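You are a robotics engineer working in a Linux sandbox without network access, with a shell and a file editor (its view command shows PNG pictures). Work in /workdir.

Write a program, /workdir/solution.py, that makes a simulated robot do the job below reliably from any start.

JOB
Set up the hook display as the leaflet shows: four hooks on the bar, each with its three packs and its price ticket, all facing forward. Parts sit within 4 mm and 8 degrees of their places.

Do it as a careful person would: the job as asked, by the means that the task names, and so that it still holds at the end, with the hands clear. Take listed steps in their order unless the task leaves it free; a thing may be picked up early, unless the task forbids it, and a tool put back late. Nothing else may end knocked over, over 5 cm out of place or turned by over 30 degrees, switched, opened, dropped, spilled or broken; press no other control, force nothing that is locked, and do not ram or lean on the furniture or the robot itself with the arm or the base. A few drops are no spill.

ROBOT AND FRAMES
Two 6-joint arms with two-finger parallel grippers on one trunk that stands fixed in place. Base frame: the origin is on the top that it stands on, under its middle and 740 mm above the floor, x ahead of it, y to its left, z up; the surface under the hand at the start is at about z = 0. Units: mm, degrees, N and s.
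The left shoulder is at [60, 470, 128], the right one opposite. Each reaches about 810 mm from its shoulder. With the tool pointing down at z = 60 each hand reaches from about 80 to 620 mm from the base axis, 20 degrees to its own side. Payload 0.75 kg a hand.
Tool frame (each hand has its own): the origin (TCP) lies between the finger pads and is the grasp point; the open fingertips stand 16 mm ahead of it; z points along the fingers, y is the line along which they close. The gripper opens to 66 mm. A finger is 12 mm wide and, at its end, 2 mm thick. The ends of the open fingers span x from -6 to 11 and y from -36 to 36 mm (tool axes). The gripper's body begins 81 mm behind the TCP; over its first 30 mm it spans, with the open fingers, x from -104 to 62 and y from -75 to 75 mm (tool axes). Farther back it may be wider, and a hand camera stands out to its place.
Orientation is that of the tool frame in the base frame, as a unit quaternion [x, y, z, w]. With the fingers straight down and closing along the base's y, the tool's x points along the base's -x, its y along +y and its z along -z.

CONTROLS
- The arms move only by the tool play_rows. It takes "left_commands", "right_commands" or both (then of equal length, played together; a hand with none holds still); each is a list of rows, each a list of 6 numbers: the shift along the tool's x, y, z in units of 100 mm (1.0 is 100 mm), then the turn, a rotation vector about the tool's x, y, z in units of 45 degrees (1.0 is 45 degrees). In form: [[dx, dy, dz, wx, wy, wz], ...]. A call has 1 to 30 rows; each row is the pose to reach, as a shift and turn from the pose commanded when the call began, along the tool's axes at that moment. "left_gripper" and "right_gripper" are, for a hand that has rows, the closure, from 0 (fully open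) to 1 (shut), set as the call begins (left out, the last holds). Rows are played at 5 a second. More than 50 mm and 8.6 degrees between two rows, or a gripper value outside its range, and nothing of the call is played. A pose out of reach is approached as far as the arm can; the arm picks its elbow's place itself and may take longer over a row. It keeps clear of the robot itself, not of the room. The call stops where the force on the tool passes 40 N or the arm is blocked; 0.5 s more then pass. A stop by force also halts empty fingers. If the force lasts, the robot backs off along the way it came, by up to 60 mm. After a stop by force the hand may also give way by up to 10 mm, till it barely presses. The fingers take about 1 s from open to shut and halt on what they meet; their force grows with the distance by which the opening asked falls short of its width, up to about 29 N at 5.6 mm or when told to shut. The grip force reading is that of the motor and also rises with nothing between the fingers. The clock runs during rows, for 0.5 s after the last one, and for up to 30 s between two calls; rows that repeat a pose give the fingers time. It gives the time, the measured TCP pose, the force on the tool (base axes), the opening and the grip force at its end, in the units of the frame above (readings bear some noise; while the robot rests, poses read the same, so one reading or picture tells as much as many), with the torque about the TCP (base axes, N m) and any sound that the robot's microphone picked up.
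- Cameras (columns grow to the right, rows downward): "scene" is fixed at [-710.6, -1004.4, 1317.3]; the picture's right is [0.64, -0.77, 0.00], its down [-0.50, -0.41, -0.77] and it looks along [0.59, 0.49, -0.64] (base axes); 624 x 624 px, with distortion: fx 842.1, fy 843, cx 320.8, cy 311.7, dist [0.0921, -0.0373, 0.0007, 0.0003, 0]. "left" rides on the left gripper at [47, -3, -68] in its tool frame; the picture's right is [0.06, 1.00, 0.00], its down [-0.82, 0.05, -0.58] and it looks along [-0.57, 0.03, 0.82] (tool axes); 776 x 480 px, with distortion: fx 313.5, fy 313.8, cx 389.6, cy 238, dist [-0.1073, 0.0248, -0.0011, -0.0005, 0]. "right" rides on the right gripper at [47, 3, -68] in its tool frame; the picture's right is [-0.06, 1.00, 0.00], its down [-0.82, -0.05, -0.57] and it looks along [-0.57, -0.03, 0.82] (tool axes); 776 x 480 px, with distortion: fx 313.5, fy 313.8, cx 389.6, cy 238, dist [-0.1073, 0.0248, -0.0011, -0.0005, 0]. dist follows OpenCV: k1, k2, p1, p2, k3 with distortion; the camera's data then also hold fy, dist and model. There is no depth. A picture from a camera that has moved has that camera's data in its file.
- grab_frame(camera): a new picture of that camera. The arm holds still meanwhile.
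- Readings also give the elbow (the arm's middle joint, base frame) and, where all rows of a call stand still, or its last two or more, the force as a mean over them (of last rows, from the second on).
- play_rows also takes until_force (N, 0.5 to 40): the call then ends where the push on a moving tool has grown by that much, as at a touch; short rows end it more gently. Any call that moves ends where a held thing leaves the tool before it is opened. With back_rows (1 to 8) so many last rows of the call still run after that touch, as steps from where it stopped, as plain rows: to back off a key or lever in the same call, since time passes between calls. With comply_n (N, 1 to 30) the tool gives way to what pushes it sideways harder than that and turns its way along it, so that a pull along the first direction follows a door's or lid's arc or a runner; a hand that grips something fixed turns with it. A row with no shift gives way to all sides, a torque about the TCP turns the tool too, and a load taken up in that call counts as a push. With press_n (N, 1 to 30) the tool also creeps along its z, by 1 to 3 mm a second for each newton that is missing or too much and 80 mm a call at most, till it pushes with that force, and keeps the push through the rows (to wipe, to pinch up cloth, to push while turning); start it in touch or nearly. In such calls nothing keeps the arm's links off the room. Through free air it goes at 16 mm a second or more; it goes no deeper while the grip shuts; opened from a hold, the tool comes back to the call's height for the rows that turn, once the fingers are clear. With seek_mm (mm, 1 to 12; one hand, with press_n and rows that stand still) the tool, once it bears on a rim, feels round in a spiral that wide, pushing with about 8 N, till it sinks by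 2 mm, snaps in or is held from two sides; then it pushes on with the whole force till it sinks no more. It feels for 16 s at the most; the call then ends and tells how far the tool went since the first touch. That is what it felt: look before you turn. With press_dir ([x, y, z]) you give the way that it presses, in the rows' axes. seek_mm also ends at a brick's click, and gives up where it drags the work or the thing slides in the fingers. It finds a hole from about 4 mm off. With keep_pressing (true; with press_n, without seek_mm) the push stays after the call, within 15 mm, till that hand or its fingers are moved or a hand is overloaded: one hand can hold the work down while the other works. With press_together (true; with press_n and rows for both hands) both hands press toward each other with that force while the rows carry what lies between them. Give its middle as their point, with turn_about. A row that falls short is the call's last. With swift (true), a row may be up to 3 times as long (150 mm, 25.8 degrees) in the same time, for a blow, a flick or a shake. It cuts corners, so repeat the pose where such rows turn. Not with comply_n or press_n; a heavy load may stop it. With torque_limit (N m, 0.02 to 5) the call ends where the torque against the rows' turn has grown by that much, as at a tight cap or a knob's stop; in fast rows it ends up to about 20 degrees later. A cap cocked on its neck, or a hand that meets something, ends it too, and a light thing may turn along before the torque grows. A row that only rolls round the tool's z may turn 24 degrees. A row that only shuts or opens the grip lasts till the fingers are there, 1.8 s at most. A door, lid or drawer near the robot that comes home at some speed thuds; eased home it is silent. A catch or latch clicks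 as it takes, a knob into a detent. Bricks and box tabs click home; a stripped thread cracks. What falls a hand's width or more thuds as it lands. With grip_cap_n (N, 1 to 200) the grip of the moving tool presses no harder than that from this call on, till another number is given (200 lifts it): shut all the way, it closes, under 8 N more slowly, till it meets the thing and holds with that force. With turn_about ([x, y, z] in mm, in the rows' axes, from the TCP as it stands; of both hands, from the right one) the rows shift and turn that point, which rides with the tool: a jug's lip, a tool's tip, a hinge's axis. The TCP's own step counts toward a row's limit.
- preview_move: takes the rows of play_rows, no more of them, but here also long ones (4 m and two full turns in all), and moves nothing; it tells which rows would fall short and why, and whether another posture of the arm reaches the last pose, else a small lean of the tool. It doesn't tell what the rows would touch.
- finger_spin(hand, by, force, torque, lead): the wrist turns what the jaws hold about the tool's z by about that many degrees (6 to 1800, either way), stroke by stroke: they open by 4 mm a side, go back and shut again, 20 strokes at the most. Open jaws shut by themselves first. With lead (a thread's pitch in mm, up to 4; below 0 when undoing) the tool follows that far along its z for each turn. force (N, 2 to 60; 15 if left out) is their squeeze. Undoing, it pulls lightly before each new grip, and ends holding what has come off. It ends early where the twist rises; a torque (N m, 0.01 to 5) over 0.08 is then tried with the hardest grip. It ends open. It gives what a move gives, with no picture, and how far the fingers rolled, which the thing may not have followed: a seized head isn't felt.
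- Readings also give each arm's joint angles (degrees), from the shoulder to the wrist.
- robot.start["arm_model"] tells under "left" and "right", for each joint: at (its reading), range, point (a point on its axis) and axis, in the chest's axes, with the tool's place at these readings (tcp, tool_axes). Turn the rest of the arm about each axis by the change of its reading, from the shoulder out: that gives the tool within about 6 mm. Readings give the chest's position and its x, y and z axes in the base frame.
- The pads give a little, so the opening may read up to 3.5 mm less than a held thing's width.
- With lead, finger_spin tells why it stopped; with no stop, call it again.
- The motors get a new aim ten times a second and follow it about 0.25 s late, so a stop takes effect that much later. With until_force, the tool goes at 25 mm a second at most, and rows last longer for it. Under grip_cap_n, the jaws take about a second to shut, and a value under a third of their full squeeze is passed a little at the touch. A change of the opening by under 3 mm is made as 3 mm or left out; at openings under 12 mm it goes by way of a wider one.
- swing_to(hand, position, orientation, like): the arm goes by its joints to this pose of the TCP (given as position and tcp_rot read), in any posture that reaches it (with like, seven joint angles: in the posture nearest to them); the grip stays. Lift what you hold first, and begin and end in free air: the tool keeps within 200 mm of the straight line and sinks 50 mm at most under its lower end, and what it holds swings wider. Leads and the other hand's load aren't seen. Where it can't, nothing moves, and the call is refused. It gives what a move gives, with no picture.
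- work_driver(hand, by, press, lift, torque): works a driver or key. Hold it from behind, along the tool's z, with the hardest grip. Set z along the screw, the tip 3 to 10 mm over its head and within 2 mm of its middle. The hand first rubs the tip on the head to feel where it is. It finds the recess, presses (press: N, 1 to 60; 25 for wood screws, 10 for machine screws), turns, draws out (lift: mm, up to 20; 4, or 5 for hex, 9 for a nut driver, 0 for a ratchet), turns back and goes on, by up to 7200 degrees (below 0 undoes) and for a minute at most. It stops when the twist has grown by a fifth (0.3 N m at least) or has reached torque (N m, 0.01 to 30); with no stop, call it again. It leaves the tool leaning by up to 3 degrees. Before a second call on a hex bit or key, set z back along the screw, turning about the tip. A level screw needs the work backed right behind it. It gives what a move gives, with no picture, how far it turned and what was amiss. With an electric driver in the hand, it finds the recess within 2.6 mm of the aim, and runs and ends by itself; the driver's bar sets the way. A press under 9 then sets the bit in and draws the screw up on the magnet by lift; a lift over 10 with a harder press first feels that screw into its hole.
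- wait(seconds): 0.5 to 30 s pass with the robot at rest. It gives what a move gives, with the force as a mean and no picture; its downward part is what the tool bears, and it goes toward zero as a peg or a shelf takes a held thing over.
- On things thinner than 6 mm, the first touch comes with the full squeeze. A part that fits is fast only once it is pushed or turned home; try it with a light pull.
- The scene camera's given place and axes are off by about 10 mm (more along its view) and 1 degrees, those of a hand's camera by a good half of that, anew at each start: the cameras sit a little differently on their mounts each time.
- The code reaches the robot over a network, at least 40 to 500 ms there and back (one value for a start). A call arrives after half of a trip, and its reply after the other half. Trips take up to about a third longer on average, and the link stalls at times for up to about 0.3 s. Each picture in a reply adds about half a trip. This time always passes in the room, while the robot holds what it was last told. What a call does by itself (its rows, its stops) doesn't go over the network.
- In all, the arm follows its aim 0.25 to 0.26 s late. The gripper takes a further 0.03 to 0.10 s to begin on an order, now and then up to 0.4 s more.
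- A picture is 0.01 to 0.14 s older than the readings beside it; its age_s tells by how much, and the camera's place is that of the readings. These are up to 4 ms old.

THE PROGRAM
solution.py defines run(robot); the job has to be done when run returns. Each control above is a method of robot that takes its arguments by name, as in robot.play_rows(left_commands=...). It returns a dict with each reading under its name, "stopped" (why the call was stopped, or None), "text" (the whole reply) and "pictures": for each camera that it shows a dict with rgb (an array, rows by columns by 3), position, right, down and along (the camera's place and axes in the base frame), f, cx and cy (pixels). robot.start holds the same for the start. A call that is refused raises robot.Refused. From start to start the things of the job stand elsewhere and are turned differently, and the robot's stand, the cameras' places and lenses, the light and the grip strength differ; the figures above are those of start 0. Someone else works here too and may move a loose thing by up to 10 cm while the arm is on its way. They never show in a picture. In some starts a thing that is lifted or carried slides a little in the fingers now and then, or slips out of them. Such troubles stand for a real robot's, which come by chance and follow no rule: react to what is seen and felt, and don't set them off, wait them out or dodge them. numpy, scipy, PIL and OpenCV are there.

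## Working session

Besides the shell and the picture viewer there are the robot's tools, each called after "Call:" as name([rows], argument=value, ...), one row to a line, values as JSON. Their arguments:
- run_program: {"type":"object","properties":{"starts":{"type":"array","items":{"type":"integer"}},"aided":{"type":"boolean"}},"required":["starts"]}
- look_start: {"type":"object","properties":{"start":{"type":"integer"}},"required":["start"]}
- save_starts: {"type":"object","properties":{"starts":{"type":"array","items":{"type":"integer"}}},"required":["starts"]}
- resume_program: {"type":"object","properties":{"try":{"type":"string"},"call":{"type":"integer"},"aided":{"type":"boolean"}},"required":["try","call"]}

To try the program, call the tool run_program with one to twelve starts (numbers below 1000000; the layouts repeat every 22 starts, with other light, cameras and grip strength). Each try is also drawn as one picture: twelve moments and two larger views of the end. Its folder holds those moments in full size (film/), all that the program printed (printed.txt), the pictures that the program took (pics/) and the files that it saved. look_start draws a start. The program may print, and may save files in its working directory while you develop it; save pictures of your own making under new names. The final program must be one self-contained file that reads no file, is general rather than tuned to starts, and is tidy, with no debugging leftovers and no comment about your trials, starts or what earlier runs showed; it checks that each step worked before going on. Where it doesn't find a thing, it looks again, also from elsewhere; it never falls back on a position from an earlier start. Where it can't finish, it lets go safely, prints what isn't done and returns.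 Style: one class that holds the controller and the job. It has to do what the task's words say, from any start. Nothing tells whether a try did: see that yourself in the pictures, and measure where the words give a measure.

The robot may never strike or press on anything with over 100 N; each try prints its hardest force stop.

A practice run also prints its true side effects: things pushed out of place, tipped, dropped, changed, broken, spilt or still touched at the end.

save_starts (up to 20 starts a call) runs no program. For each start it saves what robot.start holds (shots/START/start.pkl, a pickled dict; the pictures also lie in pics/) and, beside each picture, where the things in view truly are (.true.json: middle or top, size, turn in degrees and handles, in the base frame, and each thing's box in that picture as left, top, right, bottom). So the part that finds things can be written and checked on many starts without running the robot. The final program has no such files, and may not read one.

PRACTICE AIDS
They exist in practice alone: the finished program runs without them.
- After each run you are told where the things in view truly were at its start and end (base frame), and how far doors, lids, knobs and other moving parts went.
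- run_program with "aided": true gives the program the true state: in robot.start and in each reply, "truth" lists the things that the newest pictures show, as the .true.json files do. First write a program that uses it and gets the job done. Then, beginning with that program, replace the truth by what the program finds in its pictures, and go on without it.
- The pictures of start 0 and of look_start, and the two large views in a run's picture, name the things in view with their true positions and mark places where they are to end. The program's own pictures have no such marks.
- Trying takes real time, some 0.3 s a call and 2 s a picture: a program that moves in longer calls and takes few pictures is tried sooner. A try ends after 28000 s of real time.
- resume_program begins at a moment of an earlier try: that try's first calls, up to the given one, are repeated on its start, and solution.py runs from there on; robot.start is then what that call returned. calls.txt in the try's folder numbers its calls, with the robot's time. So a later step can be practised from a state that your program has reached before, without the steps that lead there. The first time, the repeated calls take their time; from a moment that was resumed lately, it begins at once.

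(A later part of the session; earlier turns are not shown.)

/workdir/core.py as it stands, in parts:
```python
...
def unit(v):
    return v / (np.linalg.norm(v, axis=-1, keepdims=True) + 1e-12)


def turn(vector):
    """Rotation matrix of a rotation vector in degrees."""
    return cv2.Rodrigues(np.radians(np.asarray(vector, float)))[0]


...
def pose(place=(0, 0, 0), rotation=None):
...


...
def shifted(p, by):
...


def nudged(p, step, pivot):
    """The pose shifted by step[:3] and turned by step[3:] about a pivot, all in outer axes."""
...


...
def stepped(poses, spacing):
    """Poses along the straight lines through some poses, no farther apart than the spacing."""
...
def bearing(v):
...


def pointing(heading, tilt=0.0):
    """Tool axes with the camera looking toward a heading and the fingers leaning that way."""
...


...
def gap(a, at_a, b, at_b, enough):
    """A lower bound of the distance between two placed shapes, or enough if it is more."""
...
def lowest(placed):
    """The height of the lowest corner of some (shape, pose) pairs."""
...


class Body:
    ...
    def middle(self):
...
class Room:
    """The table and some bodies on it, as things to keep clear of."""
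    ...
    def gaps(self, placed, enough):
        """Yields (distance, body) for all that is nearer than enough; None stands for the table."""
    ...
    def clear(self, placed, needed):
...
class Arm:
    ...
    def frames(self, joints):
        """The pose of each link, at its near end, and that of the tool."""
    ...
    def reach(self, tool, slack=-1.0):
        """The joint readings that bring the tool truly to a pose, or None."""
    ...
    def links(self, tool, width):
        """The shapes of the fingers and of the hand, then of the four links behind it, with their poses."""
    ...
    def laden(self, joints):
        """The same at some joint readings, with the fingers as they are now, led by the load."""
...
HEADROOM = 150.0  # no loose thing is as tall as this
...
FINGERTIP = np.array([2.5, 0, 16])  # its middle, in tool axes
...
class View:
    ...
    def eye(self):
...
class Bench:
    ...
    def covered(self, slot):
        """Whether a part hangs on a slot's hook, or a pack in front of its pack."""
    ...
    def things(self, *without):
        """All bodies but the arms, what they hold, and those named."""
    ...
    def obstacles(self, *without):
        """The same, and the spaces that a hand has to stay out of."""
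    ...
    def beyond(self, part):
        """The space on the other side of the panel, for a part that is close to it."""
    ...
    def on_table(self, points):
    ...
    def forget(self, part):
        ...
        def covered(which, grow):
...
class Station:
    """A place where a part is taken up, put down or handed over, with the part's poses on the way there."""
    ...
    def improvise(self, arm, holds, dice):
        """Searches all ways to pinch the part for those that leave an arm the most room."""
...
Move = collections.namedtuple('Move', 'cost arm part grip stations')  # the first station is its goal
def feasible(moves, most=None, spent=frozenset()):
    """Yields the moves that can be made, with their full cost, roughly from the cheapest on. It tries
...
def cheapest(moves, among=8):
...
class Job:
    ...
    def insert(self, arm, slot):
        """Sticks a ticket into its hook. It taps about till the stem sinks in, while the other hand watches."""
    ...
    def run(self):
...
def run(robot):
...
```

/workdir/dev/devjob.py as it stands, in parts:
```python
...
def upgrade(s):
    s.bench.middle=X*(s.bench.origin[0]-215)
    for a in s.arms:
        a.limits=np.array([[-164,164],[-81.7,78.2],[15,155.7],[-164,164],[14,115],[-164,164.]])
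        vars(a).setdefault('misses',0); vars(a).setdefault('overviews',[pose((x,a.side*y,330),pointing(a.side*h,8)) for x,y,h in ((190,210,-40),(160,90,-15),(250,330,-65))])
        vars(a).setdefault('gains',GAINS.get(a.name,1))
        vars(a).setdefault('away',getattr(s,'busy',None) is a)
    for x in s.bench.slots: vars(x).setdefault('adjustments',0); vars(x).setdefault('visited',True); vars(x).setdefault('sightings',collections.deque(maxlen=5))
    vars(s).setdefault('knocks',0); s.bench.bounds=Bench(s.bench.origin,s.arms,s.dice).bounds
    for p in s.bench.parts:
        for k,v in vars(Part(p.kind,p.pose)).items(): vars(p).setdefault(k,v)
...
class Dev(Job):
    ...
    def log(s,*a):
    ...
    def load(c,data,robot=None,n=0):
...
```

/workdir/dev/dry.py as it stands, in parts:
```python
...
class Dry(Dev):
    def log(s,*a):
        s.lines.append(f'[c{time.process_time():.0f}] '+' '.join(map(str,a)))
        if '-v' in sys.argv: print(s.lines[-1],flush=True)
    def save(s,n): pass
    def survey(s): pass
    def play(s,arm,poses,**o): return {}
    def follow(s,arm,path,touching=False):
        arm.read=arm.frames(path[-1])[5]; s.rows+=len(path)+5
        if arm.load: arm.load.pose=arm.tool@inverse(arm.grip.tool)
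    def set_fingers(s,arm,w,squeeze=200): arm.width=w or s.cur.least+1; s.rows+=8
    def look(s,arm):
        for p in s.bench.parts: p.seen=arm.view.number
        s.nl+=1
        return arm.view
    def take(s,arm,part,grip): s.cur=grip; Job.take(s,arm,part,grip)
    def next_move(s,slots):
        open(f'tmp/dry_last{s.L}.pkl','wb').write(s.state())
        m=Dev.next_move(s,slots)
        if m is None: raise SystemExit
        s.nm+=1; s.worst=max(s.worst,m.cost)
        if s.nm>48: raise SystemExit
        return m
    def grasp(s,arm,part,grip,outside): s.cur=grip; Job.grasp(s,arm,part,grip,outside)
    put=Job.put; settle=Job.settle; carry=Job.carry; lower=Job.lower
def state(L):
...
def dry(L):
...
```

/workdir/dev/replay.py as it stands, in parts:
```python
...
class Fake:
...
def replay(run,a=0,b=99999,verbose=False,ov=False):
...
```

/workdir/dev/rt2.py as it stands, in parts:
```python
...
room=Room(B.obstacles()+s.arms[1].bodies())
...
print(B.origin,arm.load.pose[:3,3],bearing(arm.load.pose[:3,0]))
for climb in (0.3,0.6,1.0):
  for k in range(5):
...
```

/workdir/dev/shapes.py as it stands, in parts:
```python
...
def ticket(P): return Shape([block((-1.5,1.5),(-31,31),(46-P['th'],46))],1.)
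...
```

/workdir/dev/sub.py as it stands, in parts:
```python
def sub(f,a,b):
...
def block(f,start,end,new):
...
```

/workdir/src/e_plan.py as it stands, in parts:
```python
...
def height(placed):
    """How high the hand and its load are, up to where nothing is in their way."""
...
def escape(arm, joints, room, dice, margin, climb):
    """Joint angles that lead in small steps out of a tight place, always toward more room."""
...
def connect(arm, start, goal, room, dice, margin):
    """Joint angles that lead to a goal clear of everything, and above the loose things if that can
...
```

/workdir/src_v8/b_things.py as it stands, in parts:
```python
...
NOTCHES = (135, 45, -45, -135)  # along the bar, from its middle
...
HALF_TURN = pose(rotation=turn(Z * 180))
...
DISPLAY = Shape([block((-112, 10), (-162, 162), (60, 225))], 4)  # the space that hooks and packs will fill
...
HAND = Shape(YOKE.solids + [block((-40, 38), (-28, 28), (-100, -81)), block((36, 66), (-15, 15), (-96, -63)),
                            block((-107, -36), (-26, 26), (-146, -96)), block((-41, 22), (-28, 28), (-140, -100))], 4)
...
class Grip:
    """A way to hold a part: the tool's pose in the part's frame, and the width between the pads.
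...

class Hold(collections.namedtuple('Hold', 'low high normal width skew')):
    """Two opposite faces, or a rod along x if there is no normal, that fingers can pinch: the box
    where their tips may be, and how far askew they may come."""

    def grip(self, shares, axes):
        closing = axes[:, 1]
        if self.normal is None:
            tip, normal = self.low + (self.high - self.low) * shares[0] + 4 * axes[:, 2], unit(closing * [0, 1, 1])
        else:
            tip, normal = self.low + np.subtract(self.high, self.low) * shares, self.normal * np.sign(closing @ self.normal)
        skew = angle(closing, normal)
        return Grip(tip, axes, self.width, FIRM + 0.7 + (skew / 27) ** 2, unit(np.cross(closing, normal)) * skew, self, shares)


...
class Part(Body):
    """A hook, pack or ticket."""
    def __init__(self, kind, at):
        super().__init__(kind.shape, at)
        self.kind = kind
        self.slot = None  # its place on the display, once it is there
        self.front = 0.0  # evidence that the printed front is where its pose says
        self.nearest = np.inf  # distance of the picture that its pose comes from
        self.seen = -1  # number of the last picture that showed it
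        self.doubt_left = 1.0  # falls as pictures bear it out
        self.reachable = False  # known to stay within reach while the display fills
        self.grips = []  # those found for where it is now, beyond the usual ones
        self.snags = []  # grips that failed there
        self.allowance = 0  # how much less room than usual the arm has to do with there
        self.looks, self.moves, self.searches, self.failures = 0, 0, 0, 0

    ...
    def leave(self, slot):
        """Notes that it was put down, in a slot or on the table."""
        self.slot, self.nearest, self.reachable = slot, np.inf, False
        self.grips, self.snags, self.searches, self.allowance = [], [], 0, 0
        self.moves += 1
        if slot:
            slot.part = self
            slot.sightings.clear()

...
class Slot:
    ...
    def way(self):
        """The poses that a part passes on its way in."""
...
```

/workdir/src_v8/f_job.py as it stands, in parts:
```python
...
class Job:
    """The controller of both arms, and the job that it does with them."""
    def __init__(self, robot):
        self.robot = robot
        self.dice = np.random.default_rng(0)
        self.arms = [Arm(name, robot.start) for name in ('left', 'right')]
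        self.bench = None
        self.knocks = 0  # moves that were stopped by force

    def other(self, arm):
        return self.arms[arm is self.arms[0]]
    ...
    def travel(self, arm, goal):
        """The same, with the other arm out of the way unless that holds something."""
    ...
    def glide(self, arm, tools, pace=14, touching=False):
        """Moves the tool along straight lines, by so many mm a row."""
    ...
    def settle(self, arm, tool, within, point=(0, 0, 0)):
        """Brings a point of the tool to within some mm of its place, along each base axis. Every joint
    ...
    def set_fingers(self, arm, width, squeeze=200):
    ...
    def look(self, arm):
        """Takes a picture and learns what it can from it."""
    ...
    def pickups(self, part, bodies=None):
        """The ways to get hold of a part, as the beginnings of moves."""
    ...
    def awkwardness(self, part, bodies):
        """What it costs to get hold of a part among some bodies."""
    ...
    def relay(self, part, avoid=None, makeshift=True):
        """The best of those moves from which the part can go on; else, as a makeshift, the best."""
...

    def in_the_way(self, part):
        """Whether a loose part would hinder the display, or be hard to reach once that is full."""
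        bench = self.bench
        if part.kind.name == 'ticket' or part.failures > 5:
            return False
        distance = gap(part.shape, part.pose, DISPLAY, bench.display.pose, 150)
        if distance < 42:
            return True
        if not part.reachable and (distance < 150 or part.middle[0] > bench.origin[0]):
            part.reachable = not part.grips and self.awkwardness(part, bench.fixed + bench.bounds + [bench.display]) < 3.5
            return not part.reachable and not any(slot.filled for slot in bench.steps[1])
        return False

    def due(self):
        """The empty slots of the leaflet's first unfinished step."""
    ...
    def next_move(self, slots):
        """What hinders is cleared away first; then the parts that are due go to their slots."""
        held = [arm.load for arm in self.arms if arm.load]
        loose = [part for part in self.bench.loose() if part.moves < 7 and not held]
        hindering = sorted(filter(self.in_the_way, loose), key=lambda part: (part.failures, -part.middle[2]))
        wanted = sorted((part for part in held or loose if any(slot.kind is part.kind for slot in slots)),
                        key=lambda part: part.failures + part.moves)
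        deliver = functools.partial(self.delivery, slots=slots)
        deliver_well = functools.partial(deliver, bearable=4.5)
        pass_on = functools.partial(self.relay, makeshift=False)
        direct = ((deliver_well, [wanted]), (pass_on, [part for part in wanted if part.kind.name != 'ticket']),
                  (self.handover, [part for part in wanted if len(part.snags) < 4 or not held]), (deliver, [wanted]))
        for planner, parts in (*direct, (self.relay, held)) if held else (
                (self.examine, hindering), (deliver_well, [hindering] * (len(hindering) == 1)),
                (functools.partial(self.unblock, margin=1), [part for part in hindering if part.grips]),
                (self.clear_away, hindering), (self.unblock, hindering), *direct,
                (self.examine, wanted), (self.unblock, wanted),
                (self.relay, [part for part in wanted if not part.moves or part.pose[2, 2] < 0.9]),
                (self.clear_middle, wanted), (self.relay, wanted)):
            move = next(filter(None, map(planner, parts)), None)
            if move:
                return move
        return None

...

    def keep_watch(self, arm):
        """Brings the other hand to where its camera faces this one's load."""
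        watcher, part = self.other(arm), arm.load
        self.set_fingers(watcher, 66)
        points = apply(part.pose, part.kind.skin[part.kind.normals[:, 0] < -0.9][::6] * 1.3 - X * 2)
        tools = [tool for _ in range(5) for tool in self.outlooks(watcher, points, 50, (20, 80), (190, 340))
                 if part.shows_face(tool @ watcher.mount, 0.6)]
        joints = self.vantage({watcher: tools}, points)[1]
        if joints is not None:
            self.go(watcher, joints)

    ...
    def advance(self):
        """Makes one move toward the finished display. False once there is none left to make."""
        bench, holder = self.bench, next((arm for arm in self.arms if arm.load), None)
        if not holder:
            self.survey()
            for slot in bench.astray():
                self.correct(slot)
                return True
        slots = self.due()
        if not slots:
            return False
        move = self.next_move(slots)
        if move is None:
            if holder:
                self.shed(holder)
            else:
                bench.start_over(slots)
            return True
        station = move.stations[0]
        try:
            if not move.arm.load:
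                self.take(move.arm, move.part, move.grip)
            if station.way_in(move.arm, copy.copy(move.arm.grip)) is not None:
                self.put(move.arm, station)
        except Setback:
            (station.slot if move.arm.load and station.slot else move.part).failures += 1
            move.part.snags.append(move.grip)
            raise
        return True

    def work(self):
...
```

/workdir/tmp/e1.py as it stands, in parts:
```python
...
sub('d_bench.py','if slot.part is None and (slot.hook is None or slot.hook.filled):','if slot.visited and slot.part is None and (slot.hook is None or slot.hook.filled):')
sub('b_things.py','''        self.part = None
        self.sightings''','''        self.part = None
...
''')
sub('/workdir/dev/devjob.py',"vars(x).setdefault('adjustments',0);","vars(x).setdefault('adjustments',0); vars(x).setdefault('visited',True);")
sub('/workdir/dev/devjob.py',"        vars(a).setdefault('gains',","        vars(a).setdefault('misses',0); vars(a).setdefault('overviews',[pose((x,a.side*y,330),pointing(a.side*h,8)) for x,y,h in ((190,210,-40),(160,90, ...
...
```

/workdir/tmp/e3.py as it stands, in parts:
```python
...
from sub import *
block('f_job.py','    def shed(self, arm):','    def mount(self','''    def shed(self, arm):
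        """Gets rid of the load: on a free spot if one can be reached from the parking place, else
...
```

```bash
cd /workdir && python - <<'E'
import sys; sys.path.insert(0,'dev')
from sub import *
block('e_plan.py','def escape(','def connect(','''def escape(arm, joints, room, dice, margin, climb):
    """Joint angles that lead in small steps out of a tight place, always toward more room. If they
    are to climb above the loose things, they also lead away from the dead ends that they come to."""
    def cramp(tool):
        joints = arm.joints(tool)
        slack, placed = arm.slack(joints), arm.laden(joints)
        if slack < min(arm.slack(path[0]), 0) or abs(joints - path[-1]).max() > 15:
            return np.inf
        return (sum((24 - distance) ** 4 for distance, _ in room.gaps(placed, 24)) / 2000 - climb * height(placed)
                - 0.05 * sum(np.linalg.norm(placed[0][1][:3, 3] - end) for end in dead_ends))

    path, dead_ends, step, above = [joints], [], np.r_[Z, 0, 0, 0], climb > 0.2
    for _ in range(32 if above else 24):
        tool, placed = arm.frames(path[-1])[5], arm.laden(path[-1])
        if room.clear(placed, margin) and (not above or height(placed) == HEADROOM):
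            break
        for scatter in (0.8, 0.4, 0.2):
            steps = unit(np.vstack([step, step + dice.normal(size=(12, 6)) * scatter]))
            tools = [nudged(tool, step * [14, 14, 14, 3, 3, 3], tool[:3, 3]) for step in steps]
            best = np.argmin(cramps := [cramp(at) for at in tools])
            step = steps[best]
        if cramps[best] < cramp(tool):
            path.append(arm.joints(tools[best]))
        elif above:
            dead_ends.append(arm.laden(joints)[0][1][:3, 3])
    return path


''')
E
dev/build.sh; sed -i 's/(0.3,0.6,1.0)/(0.3,0.3,0.3)/' dev/rt2.py; python dev/rt2.py
```

```text
[436.2 -22.4  -0. ] [447.2 325.   53.6] 166.1140387178974
0.3 27 minclear 12.9 [349.3 305.4 208.1] [-27.5   4.9  90.   -3.6  83.  -26.9] slack 32.0 h 150 []
0.3 28 minclear 11.1 [363.5 317.  221.2] [-25.8   9.5  82.3  -1.6  91.2 -19.1] slack 23.8 h 150 []
0.3 22 minclear 12.2 [348.  306.4 210.7] [-30.9   7.4  86.7   2.2  88.1 -29.3] slack 26.9 h 150 []
0.3 25 minclear 10.6 [351.2 297.6 213.3] [-30.4   5.   88.9  -0.4  82.6 -19. ] slack 32.4 h 150 []
0.3 25 minclear 13.0 [355.  290.9 215. ] [-31.1   9.6  83.3  -0.3  88.7 -13.8] slack 26.3 h 150 []
0.3 29 minclear 13.1 [358.9 508.9 137.7] [ 10.2   2.5 106.4  -4.5  70.1  29.2] slack 44.9 h 84 [('gHOOK', 'frail', 19), ('gHOOK', 'yellow pack', 20)]
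0.3 27 minclear 12.0 [349.8 304.1 215.3] [-26.4   5.3  88.3  -5.8  84.8 -13.1] slack 30.2 h 150 []
0.3 25 minclear 13.6 [358.3 317.2 210.4] [-21.6   4.2  90.7  -9.4  81.6  -8. ] slack 33.4 h 150 []
0.3 23 minclear 13.9 [347.5 289.2 219.5] [-30.3   8.1  84.2  -3.2  88.7 -17. ] slack 26.3 h 150 []
0.3 23 minclear 12.7 [340.  288.4 221.3] [-36.5   8.   84.2   5.9  90.5 -21.1] slack 24.5 h 150 []
0.3 25 minclear 13.4 [356.3 299.1 223.5] [-32.1  10.7  80.6   3.7  93.  -15.7] slack 22.0 h 150 []
0.3 27 minclear 10.3 [350.2 316.5 218.5] [-24.6   7.   85.7  -5.3  89.9  -4.2] slack 25.1 h 150 []
0.3 25 minclear 12.1 [345.4 281.3 213.5] [-38.4   9.6  84.1   8.5  89.1 -34.8] slack 25.9 h 150 []
0.3 28 minclear 13.6 [361.5 512.2 147.5] [  5.1   2.5 104.4   4.6  72.2  28.1] slack 42.8 h 88 [('gHOOK', 'yellow pack', 20)]
0.3 24 minclear 12.7 [352.6 305.1 214.7] [-29.3   8.5  84.6  -0.2  89.4 -11.3] slack 25.6 h 150 []
```

```bash
cd /workdir && python - <<'E'
import sys; sys.path.insert(0,'dev')
from sub import *
sub('e_plan.py','''If they
    are to climb above the loose things, they also lead away from the dead ends that they come to."""''','''If they
    are to climb above the loose things, each dead end adds to an urge to get away from that place."""''')
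sub('e_plan.py','''- 0.05 * sum(np.linalg.norm(placed[0][1][:3, 3] - end) for end in dead_ends))''','''- urge * np.linalg.norm((placed[0][1] - start)[:3, 3]))''')
sub('e_plan.py','''    path, dead_ends, step, above = [joints], [], np.r_[Z, 0, 0, 0], climb > 0.2
''','''    path, start, step, above, urge = [joints], arm.laden(joints)[0][1], np.r_[Z, 0, 0, 0], climb > 0.2, 0
''')
sub('e_plan.py','''            dead_ends.append(arm.laden(joints)[0][1][:3, 3])''','''            urge = min(urge + 0.08, 0.4)''')
E
dev/build.sh; python dev/rt2.py | cut -c1-60,95-
```

```text
[436.2 -22.4  -0. ] [447.2 325.   53.6] 166.1140387178974
0.3 26 minclear 12.9 [328.  308.6 209.3] [-35.1   4.8  90.1 0 []
0.3 27 minclear 11.3 [334.2 299.6 214.6] [-28.7   3.6  90.2 0 []
0.3 22 minclear 12.2 [345.1 309.3 214.4] [-29.7   4.3  89.3 0 []
0.3 24 minclear 10.6 [351.4 300.6 212.3] [-28.    7.3  86.5 0 []
0.3 30 minclear 13.2 [341.7 493.2 171.4] [  2.4  -4.8 106.9 8 []
0.3 24 minclear 12.7 [330.2 303.2 219. ] [-34.1   4.2  88.6 0 []
0.3 28 minclear 10.3 [366.9 495.1 120.8] [ -5.9   6.3 107.3  [('gHOOK', 'frail', 20), ('gHOOK', 'yellow pack', 18)]
0.3 23 minclear 12.3 [345.6 301.5 208. ] [-28.7   4.9  90.  0 []
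0.3 24 minclear 11.9 [345.3 299.9 215.8] [-32.6   6.6  86.5 0 []
0.3 22 minclear 12.3 [351.7 313.1 207.5] [-29.7   5.9  88.9 0 []
0.3 26 minclear 13.0 [342.5 304.3 213. ] [-23.7   5.4  89.1 0 []
0.3 23 minclear 12.2 [348.6 299.8 208.5] [-28.    5.3  89.5 0 []
0.3 22 minclear 11.6 [347.5 304.7 210.3] [-29.2   5.7  88.6 0 []
0.3 23 minclear 11.5 [329.3 297.3 220.5] [-32.3   6.1  86.2 0 []
0.3 27 minclear 13.6 [348.2 290.2 219.1] [-34.8   9.7  82.6 0 []
```

```bash
cd /workdir && python - <<'E'
import sys; sys.path.insert(0,'dev')
from sub import *
sub('f_job.py','''    def in_the_way(self, part):
        """Whether a loose part would hinder the display, or be hard to reach once that is full."""
        bench = self.bench
        if part.kind.name == 'ticket' or part.failures > 5:
            return False
''','''    def unload(self, part):
        """A move that takes a pack off the display again, where the hung packs keep the hand from a part."""
        def within_reach(gone):
            return any(feasible(self.pickups(part, bench.obstacles(part, *gone))))

        bench = self.bench
        hung = [slot.part for slot in bench.slots if slot.filled and slot.kind.name == 'pack']
        if not hung or gap(part.shape, part.pose, DISPLAY, bench.display.pose, 150) == 150 or within_reach([]):
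            return None
        part.allowance, gone = 0, hung
        source = self.source(part, bench.obstacles(part, *hung))
        for arm in self.arms * 2:
            if source.way and not within_reach(hung):
                part.grips += source.improvise(arm, part.kind.holds, self.dice)
        if not within_reach(hung):
            return None
        for pack in hung:  # the rearmost first
            others = [other for other in gone if other is not pack]
            if pack is next(other for other in gone if other.kind is pack.kind) and within_reach(others):
                gone = others
        part.buried = True
        return next(filter(None, (self.relay(pack, part.middle) for pack in gone if not bench.covered(pack.slot))), None)

    def in_the_way(self, part):
        """Whether a loose part would hinder the display, or be hard to reach once that is full."""
        bench = self.bench
        if part.failures > 5:
            return False
        if part.buried or part.kind.name == 'ticket':
            return part.buried
''')
sub('f_job.py','''                (self.clear_away, hindering), (self.unblock, hindering), *direct,
''','''                (self.clear_away, hindering), (self.unblock, hindering), (self.unload, hindering), *direct,
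''')
sub('f_job.py','''(self.clear_middle, wanted), (self.relay, wanted)):''','''(self.clear_middle, wanted), (self.relay, wanted), (self.unload, wanted)):''')
sub('b_things.py','''        self.grips = []  # those found''','''        self.buried = False  # under hung packs, which have to come off again
        self.grips = []  # those found''')
sub('b_things.py','''self.slot, self.nearest, self.reachable = slot, np.inf, False''','''self.slot, self.nearest, self.reachable, self.buried = slot, np.inf, False, False''')
E
dev/build.sh
cat > dev/mc2.py <<'E'
# mc2.py seed kind [n] : dry recovery of a part dropped near the full display
from dry import *
seed=int(sys.argv[1]); what=sys.argv[2]; rng=np.random.default_rng(seed)
STATES=[sorted(f for f in glob.glob(r+'/st/0*.pkl'))[-1] for r in sorted(glob.glob('runs/040_*')) if glob.glob(r+'/st/07*.pkl')]
for n in range(int(sys.argv[3])):
    f=STATES[rng.integers(len(STATES))]
    s=Dry.load(f); s.robot=replay.Fake(); s.rows=s.nl=s.nm=s.worst=0; s.lines=[]; s.L=f'mc{seed}'; B=s.bench; COUNT.clear()
    col=rng.integers(4); rnd=4 if what=='ticket' else rng.integers(1,4)
    slot=B.steps[rnd][col]; B.parts.remove(slot.part); slot.part=None; k=slot.kind
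    for st in B.steps[rnd+1:]:
        for x in st: B.parts.remove(x.part); x.part=None; x.failures=9
    for x in B.slots: x.adjustments=9
    room=Room(B.things())
    while True:
        c=B.origin+np.r_[rng.uniform(*eval(os.environ.get('XR','(-150,10)'))),NOTCHES[col]+rng.normal()*40,0]
        at=pose(c,turn(Z*rng.uniform(0,360)))@k.rests[0 if what=='ticket' else rng.choice([1,1,2])]@(HALF_TURN if rng.random()<.5 else np.eye(4))
        if not any(b for d,b in room.gaps([(k.shape,shifted(at,Z*.5))],0)): break
    if os.environ.get('ONLY') and n!=int(os.environ['ONLY']): continue
    p=Part(k,at); p.doubt_left=0; p.front=3; B.parts.append(p); t=time.process_time(); rel=p.middle-B.origin
    try: s.work()
    except (SystemExit,SystemError): pass
    open(f'tmp/mc{seed}_{n}.txt','w').write('\n'.join(s.lines))
    print(seed,n,B.origin[:2].round(),k,rnd,rel,'axis %.0f'%bearing(at[:3,2]),'moves',s.nm,'setbacks',sum('SETBACK' in l for l in s.lines),'undone',[x.name for st in B.steps[:rnd+1] for x in st if not x.filled],'%.0fs'%(time.process_time()-t),flush=True)
E
(timeout 560 python dev/mc2.py 1 ticket 12 > tmp/mc1.log 2>&1 &  timeout 560 python dev/mc2.py 2 pack 12 > tmp/mc2.log 2>&1; wait); cat tmp/mc1.log tmp/mc2.log
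```

```text
1 0 [ 437. -107.] red ticket 4 [-90.7 -61.1   1.5] axis 147 moves 0 setbacks 0 undone ['red ticket'] 134s
1 1 [445.  -8.] green ticket 4 [-117.4  114.7    1.5] axis -90 moves 3 setbacks 0 undone [] 5s
Setback: the left arm finds no clear route.
Setback: the left arm finds no clear route.
Setback: the left arm finds no clear route.
Setback: the left arm finds no clear route.
1 2 [ 437. -107.] blue ticket 4 [-95.9  51.7   1.5] axis -11 moves 8 setbacks 5 undone ['green pack 1', 'green pack 2', 'green pack 3', 'blue ticket'] 227s
1 3 [436. -23.] green ticket 4 [-57.8 113.4   1.5] axis -139 moves 0 setbacks 0 undone ['green ticket'] 136s
2 0 [426.  75.] blue pack 1 [-115.3   46.6   13. ] axis 99 moves 2 setbacks 0 undone [] 6s
2 1 [ 439. -113.] blue pack 1 [-54.5  -0.5  13. ] axis 152 moves 2 setbacks 0 undone [] 6s
2 2 [ 439. -113.] yellow pack 3 [-83.3 -81.4  13. ] axis -50 moves 4 setbacks 0 undone [] 35s
2 3 [385. -67.] blue pack 2 [-144.2  -37.    13. ] axis 14 moves 2 setbacks 0 undone [] 12s
2 4 [ 439. -113.] blue pack 1 [-11.5  77.8  23. ] axis -99 moves 2 setbacks 0 undone [] 29s
2 5 [445.  -8.] yellow pack 3 [-144.3 -117.8   13. ] axis -60 moves 3 setbacks 0 undone [] 34s
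2 6 [445.  -8.] red pack 2 [-37.4 -10.   22. ] axis -113 moves 3 setbacks 0 undone [] 28s
2 7 [437. -19.] yellow pack 2 [-132.4 -123.9   24. ] axis -116 moves 2 setbacks 0 undone [] 4s
2 8 [445.  -8.] green pack 1 [-163.6   86.2   13. ] axis 40 moves 3 setbacks 0 undone [] 13s
2 9 [ 437. -107.] yellow pack 2 [ -86.  -118.3   24. ] axis -37 moves 3 setbacks 0 undone [] 32s
2 10 [389.  40.] yellow pack 1 [ -72.7 -132.2   13. ] axis -33 moves 3 setbacks 0 undone [] 31s
2 11 [438.  -8.] red pack 1 [-73.5 -31.3  22. ] axis -67 moves 3 setbacks 0 undone [] 42s
```

```bash
cd /workdir && cat > dev/depth.py <<'E'
from dry import *
rng=np.random.default_rng(0)
STATES=[sorted(f for f in glob.glob(r+'/st/0*.pkl'))[-1] for r in sorted(glob.glob('runs/040_*')) if glob.glob(r+'/st/07*.pkl')]
s=Dry.load(STATES[int(sys.argv[1])]); B=s.bench; print(B.origin)
AX=[a for a in Rotation.random(6000,rng=rng).as_matrix() if a[2,2]<-.2 and a[0,2]>0]
for label,gone in (('full',[]),('bare',[p for p in B.parts if p.kind.name=='pack'])):
    room=Room(B.obstacles(*gone))
    for y in (135,90,45,0,-45,-90,-135):
        x=-150; best=None
        for arm in s.arms:
            for a in AX:
                while x<12:
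                    t=pose(B.origin+(x+6,y,3)-a@FINGERTIP,a)
                    if arm.slack(arm.joints(t))>2 and room.clear(arm.links(t,0),3): x+=6; best=(arm.name,a[:,2],a[:,0],arm.joints(t).round())
                    else: break
        print(label,y,x,*best)
E
(python dev/depth.py 0 > tmp/d0.log & python dev/depth.py 3 > tmp/d1.log; wait); cat tmp/d0.log tmp/d1.log
```

```text
[444.9  -8.2  -0. ]
full 135 -60 left [ 0.4 -0.7 -0.6] [-0.4 -0.7  0.5] [ -39.   30.  117. -130.   22.   13.]
full 90 -72 left [ 0.8  0.  -0.6] [-0.4  0.8 -0.5] [-69.  42.  93.  70.  50. -67.]
full 45 -72 left [ 0.7  0.1 -0.7] [ 0.6 -0.6  0.5] [-71.  50.  77.  59.  59. 111.]
full 0 -78 left [ 0.8  0.  -0.6] [-0.4  0.8 -0.5] [-74.  55.  68.  60.  58. -56.]
full -45 -78 left [ 0.7  0.1 -0.7] [ 0.6 -0.6  0.5] [-75.  66.  45.  52.  70. 123.]
full -90 -78 left [ 0.8  0.  -0.6] [-0.4  0.8 -0.5] [-76.  75.  28.  52.  72. -38.]
full -135 -66 right [ 0.6  0.5 -0.6] [ 0.8 -0.3  0.5] [  50.   28.  122. -153.   21.   30.]
bare 135 6 left [ 0.7 -0.1 -0.7] [-0.2 -1.  -0. ] [-54.  39.  99.  86.  33. 155.]
bare 90 6 left [ 0.7  0.2 -0.7] [-0.7  0.5 -0.5] [-61.  53.  70.  56.  60. -65.]
bare 45 6 left [ 0.6  0.2 -0.8] [ 0.6 -0.7  0.3] [-61.  59.  53.  44.  66. 141.]
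bare 0 6 left [ 0.7  0.2 -0.7] [-0.7  0.5 -0.5] [-65.  70.  35.  50.  74. -52.]
bare -45 6 left [ 0.6 -0.4 -0.7] [ 0.3  0.9 -0.3] [-61.  56.  65.  58.  26.  -5.]
bare -90 6 left [ 0.6 -0.4 -0.7] [ 0.3  0.9 -0.3] [-63.  63.  50.  48.  33.   5.]
bare -135 6 left [ 0.6 -0.4 -0.7] [ 0.3  0.9 -0.3] [-65.  75.  26.  39.  43.  16.]
[385.1 -67.2  -0. ]
full 135 -60 left [ 0.6 -0.5 -0.6] [ 0.2  0.8 -0.5] [-64.  31. 116. 132.  23. -99.]
full 90 -78 left [ 0.8  0.  -0.6] [-0.4  0.8 -0.5] [-80.  48.  82.  62.  59. -65.]
full 45 -72 left [ 0.7  0.1 -0.7] [ 0.6 -0.6  0.5] [-80.  57.  63.  53.  68. 113.]
full 0 -78 left [ 0.8  0.  -0.6] [-0.4  0.8 -0.5] [-81.  63.  51.  55.  68. -52.]
full -45 -78 left [ 0.8  0.  -0.6] [-0.4  0.8 -0.5] [-82.  76.  26.  52.  77. -41.]
full -90 -84 left [ 0.7 -0.2 -0.7] [0.4 0.9 0.1] [-81.  76.  22.  43.  66.  26.]
full -135 -72 right [ 0.6  0.5 -0.6] [ 0.8 -0.3  0.5] [  54.   18.  140. -154.   29.   35.]
bare 135 6 left [ 0.7 -0.1 -0.7] [-0.2 -1.  -0. ] [-66.  41.  94.  75.  41. 157.]
bare 90 6 left [ 0.7  0.2 -0.7] [-0.7  0.5 -0.5] [-70.  58.  60.  52.  69. -65.]
bare 45 6 left [ 0.6  0.2 -0.8] [ 0.6 -0.7  0.3] [-70.  66.  40.  41.  76. 140.]
bare 0 6 left [ 0.6 -0.4 -0.7] [ 0.3  0.9 -0.3] [-67.  53.  70.  63.  30. -16.]
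bare -45 6 left [ 0.6 -0.4 -0.7] [ 0.3  0.9 -0.3] [-69.  61.  55.  54.  36.  -5.]
bare -90 6 left [ 0.6 -0.4 -0.7] [ 0.3  0.9 -0.3] [-71.  72.  33.  44.  44.   6.]
bare -135 6 right [ 0.7 -0.1 -0.7] [-0.2 -1.  -0. ] [ 60.  32. 112. -77.  46.  44.]
```

```bash
cd /workdir && sed -n 50,112p src/a_geometry.py; cat tmp/mc1_2.txt | grep -E "MOVE|SETB" | cut -c1-170
```

```text
    return np.asarray(points, float) @ p[:3, :3].T + p[:3, 3]


def shifted(p, by):
    return pose(p[:3, 3] + by, p[:3, :3])


def nudged(p, step, pivot):
    """The pose shifted by step[:3] and turned by step[3:] about a pivot, all in outer axes."""
    rotation = turn(step[3:])
    return pose(rotation @ (p[:3, 3] - pivot) + pivot + step[:3], rotation @ p[:3, :3])


def difference(a, b, point=(0, 0, 0)):
    """Shift of a point that rides on the pose, and turn, that lead from b to a."""
    return np.r_[apply(a, point) - apply(b, point), turn_of(a[:3, :3] @ b[:3, :3].T)]


def leverage(away):
    """How such a step moves what lies some way from its pivot."""
    return np.block([[np.eye(3), np.radians(np.cross(np.eye(3), away)).T], [np.zeros((3, 3)), np.eye(3)]])


def between(a, b, share):
    step = difference(b, a) * share
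    return nudged(a, step, a[:3, 3])


def stepped(poses, spacing):
    """Poses along the straight lines through some poses, no farther apart than the spacing."""
    out = [poses[0]]
    for a, b in zip(poses, poses[1:]):
        count = int(np.linalg.norm(difference(b, a) * [1, 1, 1, 3, 3, 3]) / spacing) + 1
        out += [between(a, b, (k + 1) / count) for k in range(count)]
    return out


def angle(u, v):
    return np.degrees(np.arccos(np.clip(np.dot(unit(u), unit(v)), -1, 1)))


def wrap(degrees):
    return (degrees + 180) % 360 - 180


def bearing(v):
    return np.degrees(np.arctan2(v[1], v[0]))


def pointing(heading, tilt=0.0):
    """Tool axes with the camera looking toward a heading and the fingers leaning that way."""
    return turn(Z * heading) @ turn(Y * -tilt) @ np.diag([-1.0, 1.0, -1.0])


# --------------------------------------------------------------------------------------- shapes

class Solid:
    """A convex solid between two polygons whose corners match."""

    def __init__(self, lower, upper, rounded=False):
        lower, upper = np.array(lower, float), np.array(upper, float)
        n = len(lower)
        self.corners = np.vstack([lower, upper])
[c246] MOVE left green pack [357.3  29.4 146.6] -> [157.3  13.5  71.7] cost 10.3 approach [ 0.3  0.  -1. ] closing [-0. -1. -0.] plan 104.9s
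[c255] MOVE left green pack [383.2  29.6 146.4] -> [332.3 188.5  71.7] cost 0.7 approach [ 0.3  0.  -1. ] closing [-0. -1. -0.] plan 9.0s
[c265] MOVE left green pack [412.4  29.9 146.1] -> [232.3 113.5  71.7] cost 1.3 approach [ 0.3  0.  -0.9] closing [0. 1. 0.] plan 9.1s
[c266] MOVE left blue ticket [341.4 -54.9   1.5] -> [242.1 211.6  31. ] cost 10.8 approach [ 0.7 -0.7  0. ] closing [-0. -0. -1.] plan 0.9s
[c284] SETBACK the left arm finds no clear route
[c284] MOVE left blue ticket [341.4 -54.9   1.5] -> [ 215.9 -166.6   31. ] cost 16.5 approach [ 0.7 -0.7  0. ] closing [-0. -0. -1.] plan 0.8s
[c318] SETBACK the left arm finds no clear route
[c318] MOVE left blue ticket [341.4 -54.9  26.5] -> [114.7 206.8  31. ] cost 3.6 approach [ 0.7 -0.7  0. ] closing [ 0.  0. -1.] plan 0.6s
[c335] SETBACK the left arm finds no clear route
[c335] MOVE left blue ticket [341.4 -54.9  26.5] -> [ 191.7 -139.9   31. ] cost 3.3 approach [ 0.7 -0.7  0. ] closing [ 0.  0. -1.] plan 0.6s
[c351] SETBACK the left arm finds no clear route
[c351] MOVE left blue ticket [341.4 -54.9  26.5] -> [ 216.3 -115.9   31. ] cost 3.4 approach [ 0.7 -0.7  0. ] closing [ 0.  0. -1.] plan 0.5s
[c368] SETBACK the left arm finds no clear route
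```

```bash
cd /workdir && cp src/f_job.py tmp/f_unload.py && cp src_v8/f_job.py src_v8/b_things.py src/ && python - <<'E'
import sys; sys.path.insert(0,'dev')
from sub import *
sub('f_job.py','''    def in_the_way(self, part):
''','''    def ways_out(self, part):
        """The best ways, with their costs, along which a flat ticket could be dragged to where the
        fingers fit at it however it is turned."""
        bodies, twin, found = self.bench.obstacles(part), copy.copy(part), []
        room = Room(bodies)
        for far, heading in itertools.product((60, 110, 160, 210), range(0, 360, 30)):
            end = shifted(part.pose, turn(Z * heading) @ X * far)
            if self.bench.on_table(end[:3, 3] - X * 60) and not any(
                    body for at in stepped([part.pose, end], 8)[2:] for _, body in room.gaps([(part.shape, at)], 1)):
                awkward = 0
                for spin in range(0, 180, 45):
                    twin.pose = nudged(end, np.r_[0, 0, 0, Z * spin], end[:3, 3])
                    awkward += min(self.awkwardness(twin, bodies + [self.bench.display]), 8) / 4
                if awkward < 7:
                    found.append((awkward + far / 200, [shifted(end, Z * 12), end, part.pose]))
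        return sorted(found, key=lambda entry: entry[0])[:8]

    def dig_out(self, part):
        """A move that drags a flat ticket out of a tight place, or takes off a pack that hangs in the way of that."""
        @functools.cache
        def stations(*gone):
            return [Station(part.shape, way, bench.obstacles(part, *gone), cost=cost + 2 * len(gone)) for cost, way in ways]

        bench, ways, moves = self.bench, self.ways_out(part), []
        hung = [slot.part for slot in bench.slots[::-1] if slot.filled and slot.kind.name == 'pack']
        room = Room(bench.obstacles(part) + bench.beyond(part))
        for arm, grip in itertools.product(self.arms, touches(part)):
            if arm.slack(arm.joints(tool := part.pose @ grip.tool)) > 2:
                met = [body for _, body in room.gaps(arm.links(tool, 0), 4)]
                if all(body in hung for body in met):
                    gone = [pack for pack in hung if any(p.kind is pack.kind and p.middle[0] >= pack.middle[0] for p in met)]
                    moves += [Move(grip.cost + station.cost, arm, part, grip, (station,)) for station in stations(*gone)]
        move = cheapest(moves, 30)
        pack = move and next((pack for pack in hung if pack not in move.stations[0].bodies), None)
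        return self.relay(pack, move.stations[0].way[0][:3, 3]) if pack else move

    def is_stuck(self, part):
        """Whether a ticket lies flat where the fingers cannot get it, or where packs are about to cover it."""
        if part.kind.name != 'ticket' or part.middle[2] > 7 or self.drags > 5:
            return False
        return (len(part.snags) > 1 or not any(feasible(self.pickups(part)))
                or self.due()[0].kind.name == 'pack' and gap(part.shape, part.pose, DISPLAY, self.bench.display.pose, 60) < 60)

    def in_the_way(self, part):
''')
sub('f_job.py','''if held else (
''','''if held else (
                (self.dig_out, filter(self.is_stuck, loose)),
''')
sub('f_job.py','''        self.knocks = 0  # moves that were stopped by force
''','''        self.knocks = 0  # moves that were stopped by force
        self.drags = 0  # tries to drag a ticket along the table
''')
sub('f_job.py','''    def keep_watch(self, arm):
''','''    def drag(self, arm, part, grip, way):
        """Sets the shut fingertips on a flat ticket and draws it along the table. It is then looked for anew."""
        outside, end, above = (at @ grip.tool for at in way)
        self.drags += 1
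        self.set_fingers(arm, 0)
        self.travel(arm, arm.reach(outside))
        self.look(arm)
        self.glide(arm, [above])
        self.settle(arm, above, 2)
        self.glide(arm, [shifted(tool, Z * -10) for tool in (above, end)], 7, True)
        self.glide(arm, [outside])
        if part in self.bench.parts:
            part.pose = way[1]
            self.bench.forget(part)

    def keep_watch(self, arm):
''')
sub('f_job.py','''        try:
            if not move.arm.load:
''','''        try:
            if move.grip.width == 0:
                self.drag(move.arm, move.part, move.grip, station.way)
                return True
            if not move.arm.load:
''')
sub('b_things.py','''class Hold(''','''def touches(ticket):
    """Poses of the shut fingers, as grips, with their tips just above a ticket that lies flat."""
    grips, points = [], itertools.cycle([(0, 0, 14), (0, -22, 9), (0, 22, 9), (0, -22, 24), (0, 22, 24)])
    for heading, tilt, roll in itertools.product(range(0, 360, 15), (12, 25, 35, 41, 46, 50), range(0, 360, 10)):
        axes, point = pointing(heading, tilt) @ turn(Z * roll), next(points)
        tip = point + ticket.pose[2, :3] * (6 + 5 * abs(axes[2, 0]))
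        grip = Grip(tip, ticket.pose[:3, :3].T @ axes, 0, tilt / 50 + abs(point[1]) / 40)
        grip.opening = 0
        if lowest([(HAND, ticket.pose @ grip.tool)]) > 14:
            grips.append(grip)
    return grips


class Hold(''')
sub('/workdir/dev/devjob.py',"vars(s).setdefault('knocks',0);","vars(s).setdefault('knocks',0); vars(s).setdefault('drags',0);")
sub('/workdir/dev/dry.py',"    put=Job.put;","""    def drag(s,arm,part,grip,way):
        s.cur=grip; Job.drag(s,arm,part,grip,way); arm.width=0
        p=Part(part.kind,nudged(way[1],np.r_[unit((way[2]-way[1])[:3,3])*10,Z*s.dice.uniform(-60,60)],way[1][:3,3])); p.doubt_left=0; p.front=3; s.bench.parts.append(p); s.log('DRAGGED MOVE')
    put=Job.put;""")
E
dev/build.sh
(timeout 400 python dev/mc2.py 1 ticket 8 > tmp/mc1.log 2>&1 &  XR='(30,160)' timeout 400 python dev/mc2.py 2 ticket 12 > tmp/mc2.log 2>&1; wait); cat tmp/mc1.log tmp/mc2.log
```

```text
1 0 [ 437. -107.] red ticket 4 [-90.7 -61.1   1.5] axis 147 moves 3 setbacks 0 undone [] 59s
1 1 [445.  -8.] green ticket 4 [-117.4  114.7    1.5] axis -90 moves 3 setbacks 0 undone [] 5s
1 2 [ 437. -107.] blue ticket 4 [-95.9  51.7   1.5] axis -11 moves 3 setbacks 0 undone [] 62s
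1 3 [436. -23.] green ticket 4 [-57.8 113.4   1.5] axis -139 moves 3 setbacks 0 undone [] 50s
2 0 [426.  75.] blue ticket 4 [77.2 33.9  1.5] axis 33 moves 4 setbacks 0 undone [] 36s
2 1 [426.  75.] red ticket 4 [52.9 -4.2  1.5] axis 99 moves 0 setbacks 0 undone ['red ticket'] 141s
2 2 [436. -23.] red ticket 4 [108.2 -32.3   1.5] axis -114 moves 0 setbacks 0 undone ['red ticket'] 104s
2 3 [445.  -8.] green ticket 4 [ 82.7 136.2   1.5] axis -39 moves 4 setbacks 0 undone [] 24s
2 4 [438.  -8.] blue ticket 4 [146.7 117.9   1.5] axis -110 moves 4 setbacks 0 undone [] 22s
2 5 [ 437. -107.] green ticket 4 [103.8 145.3   1.5] axis -174 moves 5 setbacks 0 undone [] 45s
```

```bash
cd /workdir && (ONLY=4 timeout 300 python dev/mc2.py 1 ticket 8 -v 2>&1 | grep -E "MOVE|SETB|undone" | cut -c1-170 > tmp/mc1.log &) ; cat > dev/dig.py <<'E'
from dry import *
import cProfile,pstats
STATES=[sorted(f for f in glob.glob(r+'/st/0*.pkl'))[-1] for r in sorted(glob.glob('runs/040_*')) if glob.glob(r+'/st/07*.pkl')]
for f in STATES:
    s=Dry.load(f); B=s.bench
    if abs(B.origin[1]+23)<1: break
slot=B.steps[4][2]; B.parts.remove(slot.part); slot.part=None; k=slot.kind
at=pose(B.origin+(108,-32,0),turn(Z*-114))@k.rests[0]; p=Part(k,at); p.doubt_left=0; p.front=3; B.parts.append(p)
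t=time.process_time(); W=s.ways_out(p); print([(round(c,1),(w[1]-w[2])[:2,3]) for c,w in W],time.process_time()-t)
t=time.process_time(); T=touches(p); print(len(T),time.process_time()-t)
room=Room(B.obstacles(p)+B.beyond(p))
for arm in s.arms:
    ok=[g for g in T if arm.slack(arm.joints(p.pose@g.tool))>2]; ok2=[g for g in ok if room.clear(arm.links(p.pose@g.tool,0),4)]
    print(arm.name,len(ok),len(ok2),time.process_time()-t)
E
python dev/dig.py; sleep 200; cat tmp/mc1.log
```

```text
[(np.float64(7.7), array([  0., 210.]))] 10.247114669
4248 0.2883408430000003
left 268 0 0.470887964000001
right 1313 3 1.198650733000001
```

```bash
cd /workdir && sed -i 's/(108,-32,0)/eval(sys.argv[1])/' dev/dig.py && cat >> dev/dig.py <<'E'
s.robot=replay.Fake()
cProfile.run('m=s.dig_out(p)','tmp/prof'); pstats.Stats('tmp/prof').sort_stats('cumtime').print_stats(12)
print(m and (m.cost,m.arm.name,str(m.part.kind),(m.stations[0].way[0]-p.pose)[:3,3],(p.pose@m.grip.tool)[:3,2]))
E
timeout 250 python dev/dig.py "(-25,-32,0)" | cut -c1-200; cat tmp/mc1.log
```

```text
[(np.float64(5.4), array([-210.,    0.])), (np.float64(5.4), array([-181.9,  105. ])), (np.float64(5.5), array([-181.9, -105. ])), (np.float64(6.6), array([-160.,    0.])), (np.float64(7.1), array([-1
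4248 0.29541545099999666
left 1081 0 0.7466004919999989
right 2612 0 1.6812335010000012
Mon Jan  4 06:02:46 2027    tmp/prof

         52504520 function calls (50593042 primitive calls) in 69.969 seconds

   Ordered by: cumulative time
   List reduced from 246 to 12 due to restriction <12>

   ncalls  tottime  percall  cumtime  percall filename:lineno(function)
        1    0.000    0.000   69.969   69.969 {built-in method builtins.exec}
        1    0.001    0.001   69.969   69.969 <string>:1(<module>)
        1    0.111    0.111   69.968   69.968 /workdir/core.py:2433(dig_out)
      509    0.126    0.000   51.419    0.101 /workdir/core.py:1837(feasible)
     9606    0.114    0.000   49.631    0.005 /workdir/core.py:1736(access)
     9947    0.085    0.000   48.950    0.005 /workdir/core.py:1801(sweep)
978071/288649    0.240    0.000   48.815    0.000 {built-in method builtins.min}
       89    0.000    0.000   47.215    0.531 /workdir/core.py:1850(cheapest)
        1    0.002    0.002   44.537   44.537 /workdir/core.py:2416(ways_out)
       88    0.006    0.000   44.333    0.504 /workdir/core.py:2247(awkwardness)
   180855    1.555    0.000   39.549    0.000 /workdir/core.py:260(gaps)
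   338654   10.499    0.000   35.971    0.000 /workdir/core.py:211(gap)


(np.float64(9.760117789578178), 'right', 'red pack', array([-205. ,  102. ,  140.2]), array([ 0.4,  0.9, -0.3]))
[c67] MOVE left green pack [304.   67.7 146.3] -> [ 130.1 -122.2   71.7] cost 9.8 approach [ 0.3  0.  -1. ] closing [-0. -1. -0.] plan 65.7s
[c129] MOVE left green ticket [328.9   5.7   1.5] -> [319.7   1.9   1.5] cost 6.3 approach [ 0.7 -0.4  0.6] closing [ 0.7  0.1 -0.7] plan 61.1s
[c129] DRAGGED MOVE
[c187] MOVE left green ticket [195.3  85.2   1.5] -> [189.8  76.9   1.5] cost 4.3 approach [ 1.  -0.2  0.1] closing [-0.2 -1.  -0.2] plan 57.2s
[c187] DRAGGED MOVE
[c240] MOVE left green ticket [173.  125.8   1.5] -> [164.8 120.2   1.5] cost 4.3 approach [ 1.   0.2 -0.1] closing [-0.2  0.9 -0.3] plan 53.2s
[c240] DRAGGED MOVE
[c241] MOVE left green pack [ 130.1 -122.2   52. ] -> green pack 3 cost 0.5 approach [ 0.3  0.  -1. ] closing [-0. -1. -0.] plan 0.6s
[c244] MOVE right green ticket [174.6 171.7   1.5] -> [176.1 -20.7 222.9] HANDOVER cost 5.9 approach [0.9 0.5 0. ] closing [0. 0. 1.] plan 1.9s
[c245] MOVE left green ticket [180.  -15.  230.2] -> green ticket cost 0.6 approach [ 0.  -0.3 -0.9] closing [1. 0. 0.] plan 0.0s
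1 4 [385. -67.] green ticket 4 [-56.2  72.9   1.5] axis 22 moves 7 setbacks 0 undone [] 244s
```

```bash
cd /workdir && python - <<'E'
import sys; sys.path.insert(0,'dev')
from sub import *
block('f_job.py','    def ways_out(','    def dig_out(','''    def ways_out(self, part):
        """The best ways, with their costs, along which a flat ticket could be dragged to where a hand has more room."""
        def freedom(at):
            tools = [pose(at[:3, 3] + Z * 18, pointing(*lean)) for lean in itertools.product(range(0, 360, 30), (0, 25))]
            return np.mean([any(arm.slack(arm.joints(tool)) > 4 and room.clear(arm.links(tool, 46), 4)
                                for arm in self.arms) for tool in tools])

        room, ways = Room(self.bench.obstacles(part) + [self.bench.display]), []
        for far, heading in itertools.product((60, 110, 160, 210), range(0, 360, 30)):
            end = shifted(part.pose, turn(Z * heading) @ X * far)
            met = (body for at in stepped([part.pose, end], 8)[2:] for _, body in room.gaps([(part.shape, at)], 1))
            if self.bench.on_table(end[:3, 3] - X * 60) and not any(met) and (share := freedom(end)) > 0.15:
                ways.append((8 * (1 - share) + far / 200, [shifted(end, Z * 12), end, part.pose]))
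        return sorted(ways, key=lambda entry: entry[0])[:8]

''')
sub('f_job.py','''        return (len(part.snags) > 1 or not any(feasible(self.pickups(part)))
                or self.due()[0].kind.name == 'pack' and gap(part.shape, part.pose, DISPLAY, self.bench.display.pose, 60) < 60)
''','''        beneath = gap(part.shape, shifted(part.pose, Z * 100), DISPLAY, self.bench.display.pose, 10) < 10
        return beneath and self.due()[0].kind.name == 'pack' or len(part.snags) > 1 or not any(feasible(self.pickups(part)))
''')
E
dev/build.sh
(timeout 300 python dev/mc2.py 3 ticket 10 > tmp/mc1.log 2>&1 &  XR='(-50,10)' timeout 300 python dev/mc2.py 4 ticket 12 > tmp/mc2.log 2>&1; wait); cat tmp/mc1.log tmp/mc2.log; dev/ev.sh 041_start213 660
```

```text
3 0 [426.  75.] green ticket 4 [-120.8  146.8    1.5] axis -150 moves 3 setbacks 0 undone [] 7s
3 1 [436. -23.] blue ticket 4 [-74.3  25.8   1.5] axis -96 moves 3 setbacks 0 undone [] 5s
3 2 [ 437. -107.] blue ticket 4 [-75.9  28.6   1.5] axis -149 moves 3 setbacks 0 undone [] 26s
3 3 [437. -19.] yellow ticket 4 [-152.8  -63.6    1.5] axis 107 moves 2 setbacks 0 undone [] 4s
3 4 [445.  -8.] yellow ticket 4 [-54.9 -67.5   1.5] axis -82 moves 5 setbacks 0 undone [] 45s
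3 5 [436. -23.] red ticket 4 [-95.5 -91.5   1.5] axis -122 moves 3 setbacks 0 undone [] 4s
3 6 [438.  -8.] green ticket 4 [-49.7 151.8   1.5] axis -93 moves 4 setbacks 0 undone [] 19s
3 7 [ 439. -113.] green ticket 4 [-21.3 136.9   1.5] axis -114 moves 5 setbacks 0 undone [] 38s
3 8 [438.  -8.] blue ticket 4 [-80.9  97.4   1.5] axis 53 moves 3 setbacks 0 undone [] 4s
3 9 [426.  75.] blue ticket 4 [-19.9  32.6   1.5] axis -158 moves 9 setbacks 0 undone [] 82s
4 0 [437. -19.] yellow ticket 4 [ -27.3 -124.2    1.5] axis 172 moves 5 setbacks 0 undone [] 37s
4 1 [389.  40.] yellow ticket 4 [ -20.1 -139.3    1.5] axis 179 moves 5 setbacks 0 undone [] 43s
4 2 [426.  75.] red ticket 4 [ -20.2 -109.3    1.5] axis -150 moves 7 setbacks 0 undone [] 60s
4 3 [438.  -8.] yellow ticket 4 [ -26.5 -149.4    1.5] axis 80 moves 6 setbacks 0 undone [] 32s
4 4 [389.  40.] yellow ticket 4 [-17.4 -50.1   1.5] axis 15 moves 11 setbacks 0 undone [] 119s
[668 t1457] MOVE right red ticket [469 -435 27] -> red ticket cost 2.1 a [0. 0.5 -0.9] c [1. 0. 0.] plan 0.3s
[698 t1505] MOVE right green ticket [412 -436 27] -> [186 16 272] HANDOVER cost 2.2 a [0. 0.8 -0.6] c [1. 0. 0.] plan 1.9s
[722 t1549] MOVE left green ticket [184 18 281 ] -> green ticket cost 0.5 a [0. -0.3 -0.9] c [1. 0. 0.] plan 0.0s
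[745 t1581] MOVE right blue ticket [412 -339 26] -> [215 27 236 ] HANDOVER cost 2.2 a [0. 0.6 -0.8] c [1. 0. 0.] plan 1.8s
[771 t1626] MOVE left blue ticket [215 28 250] -> blue ticket cost 1.4 a [-0. -0.5 -0.9] c [1. -0. -0.] plan 0.0s
```

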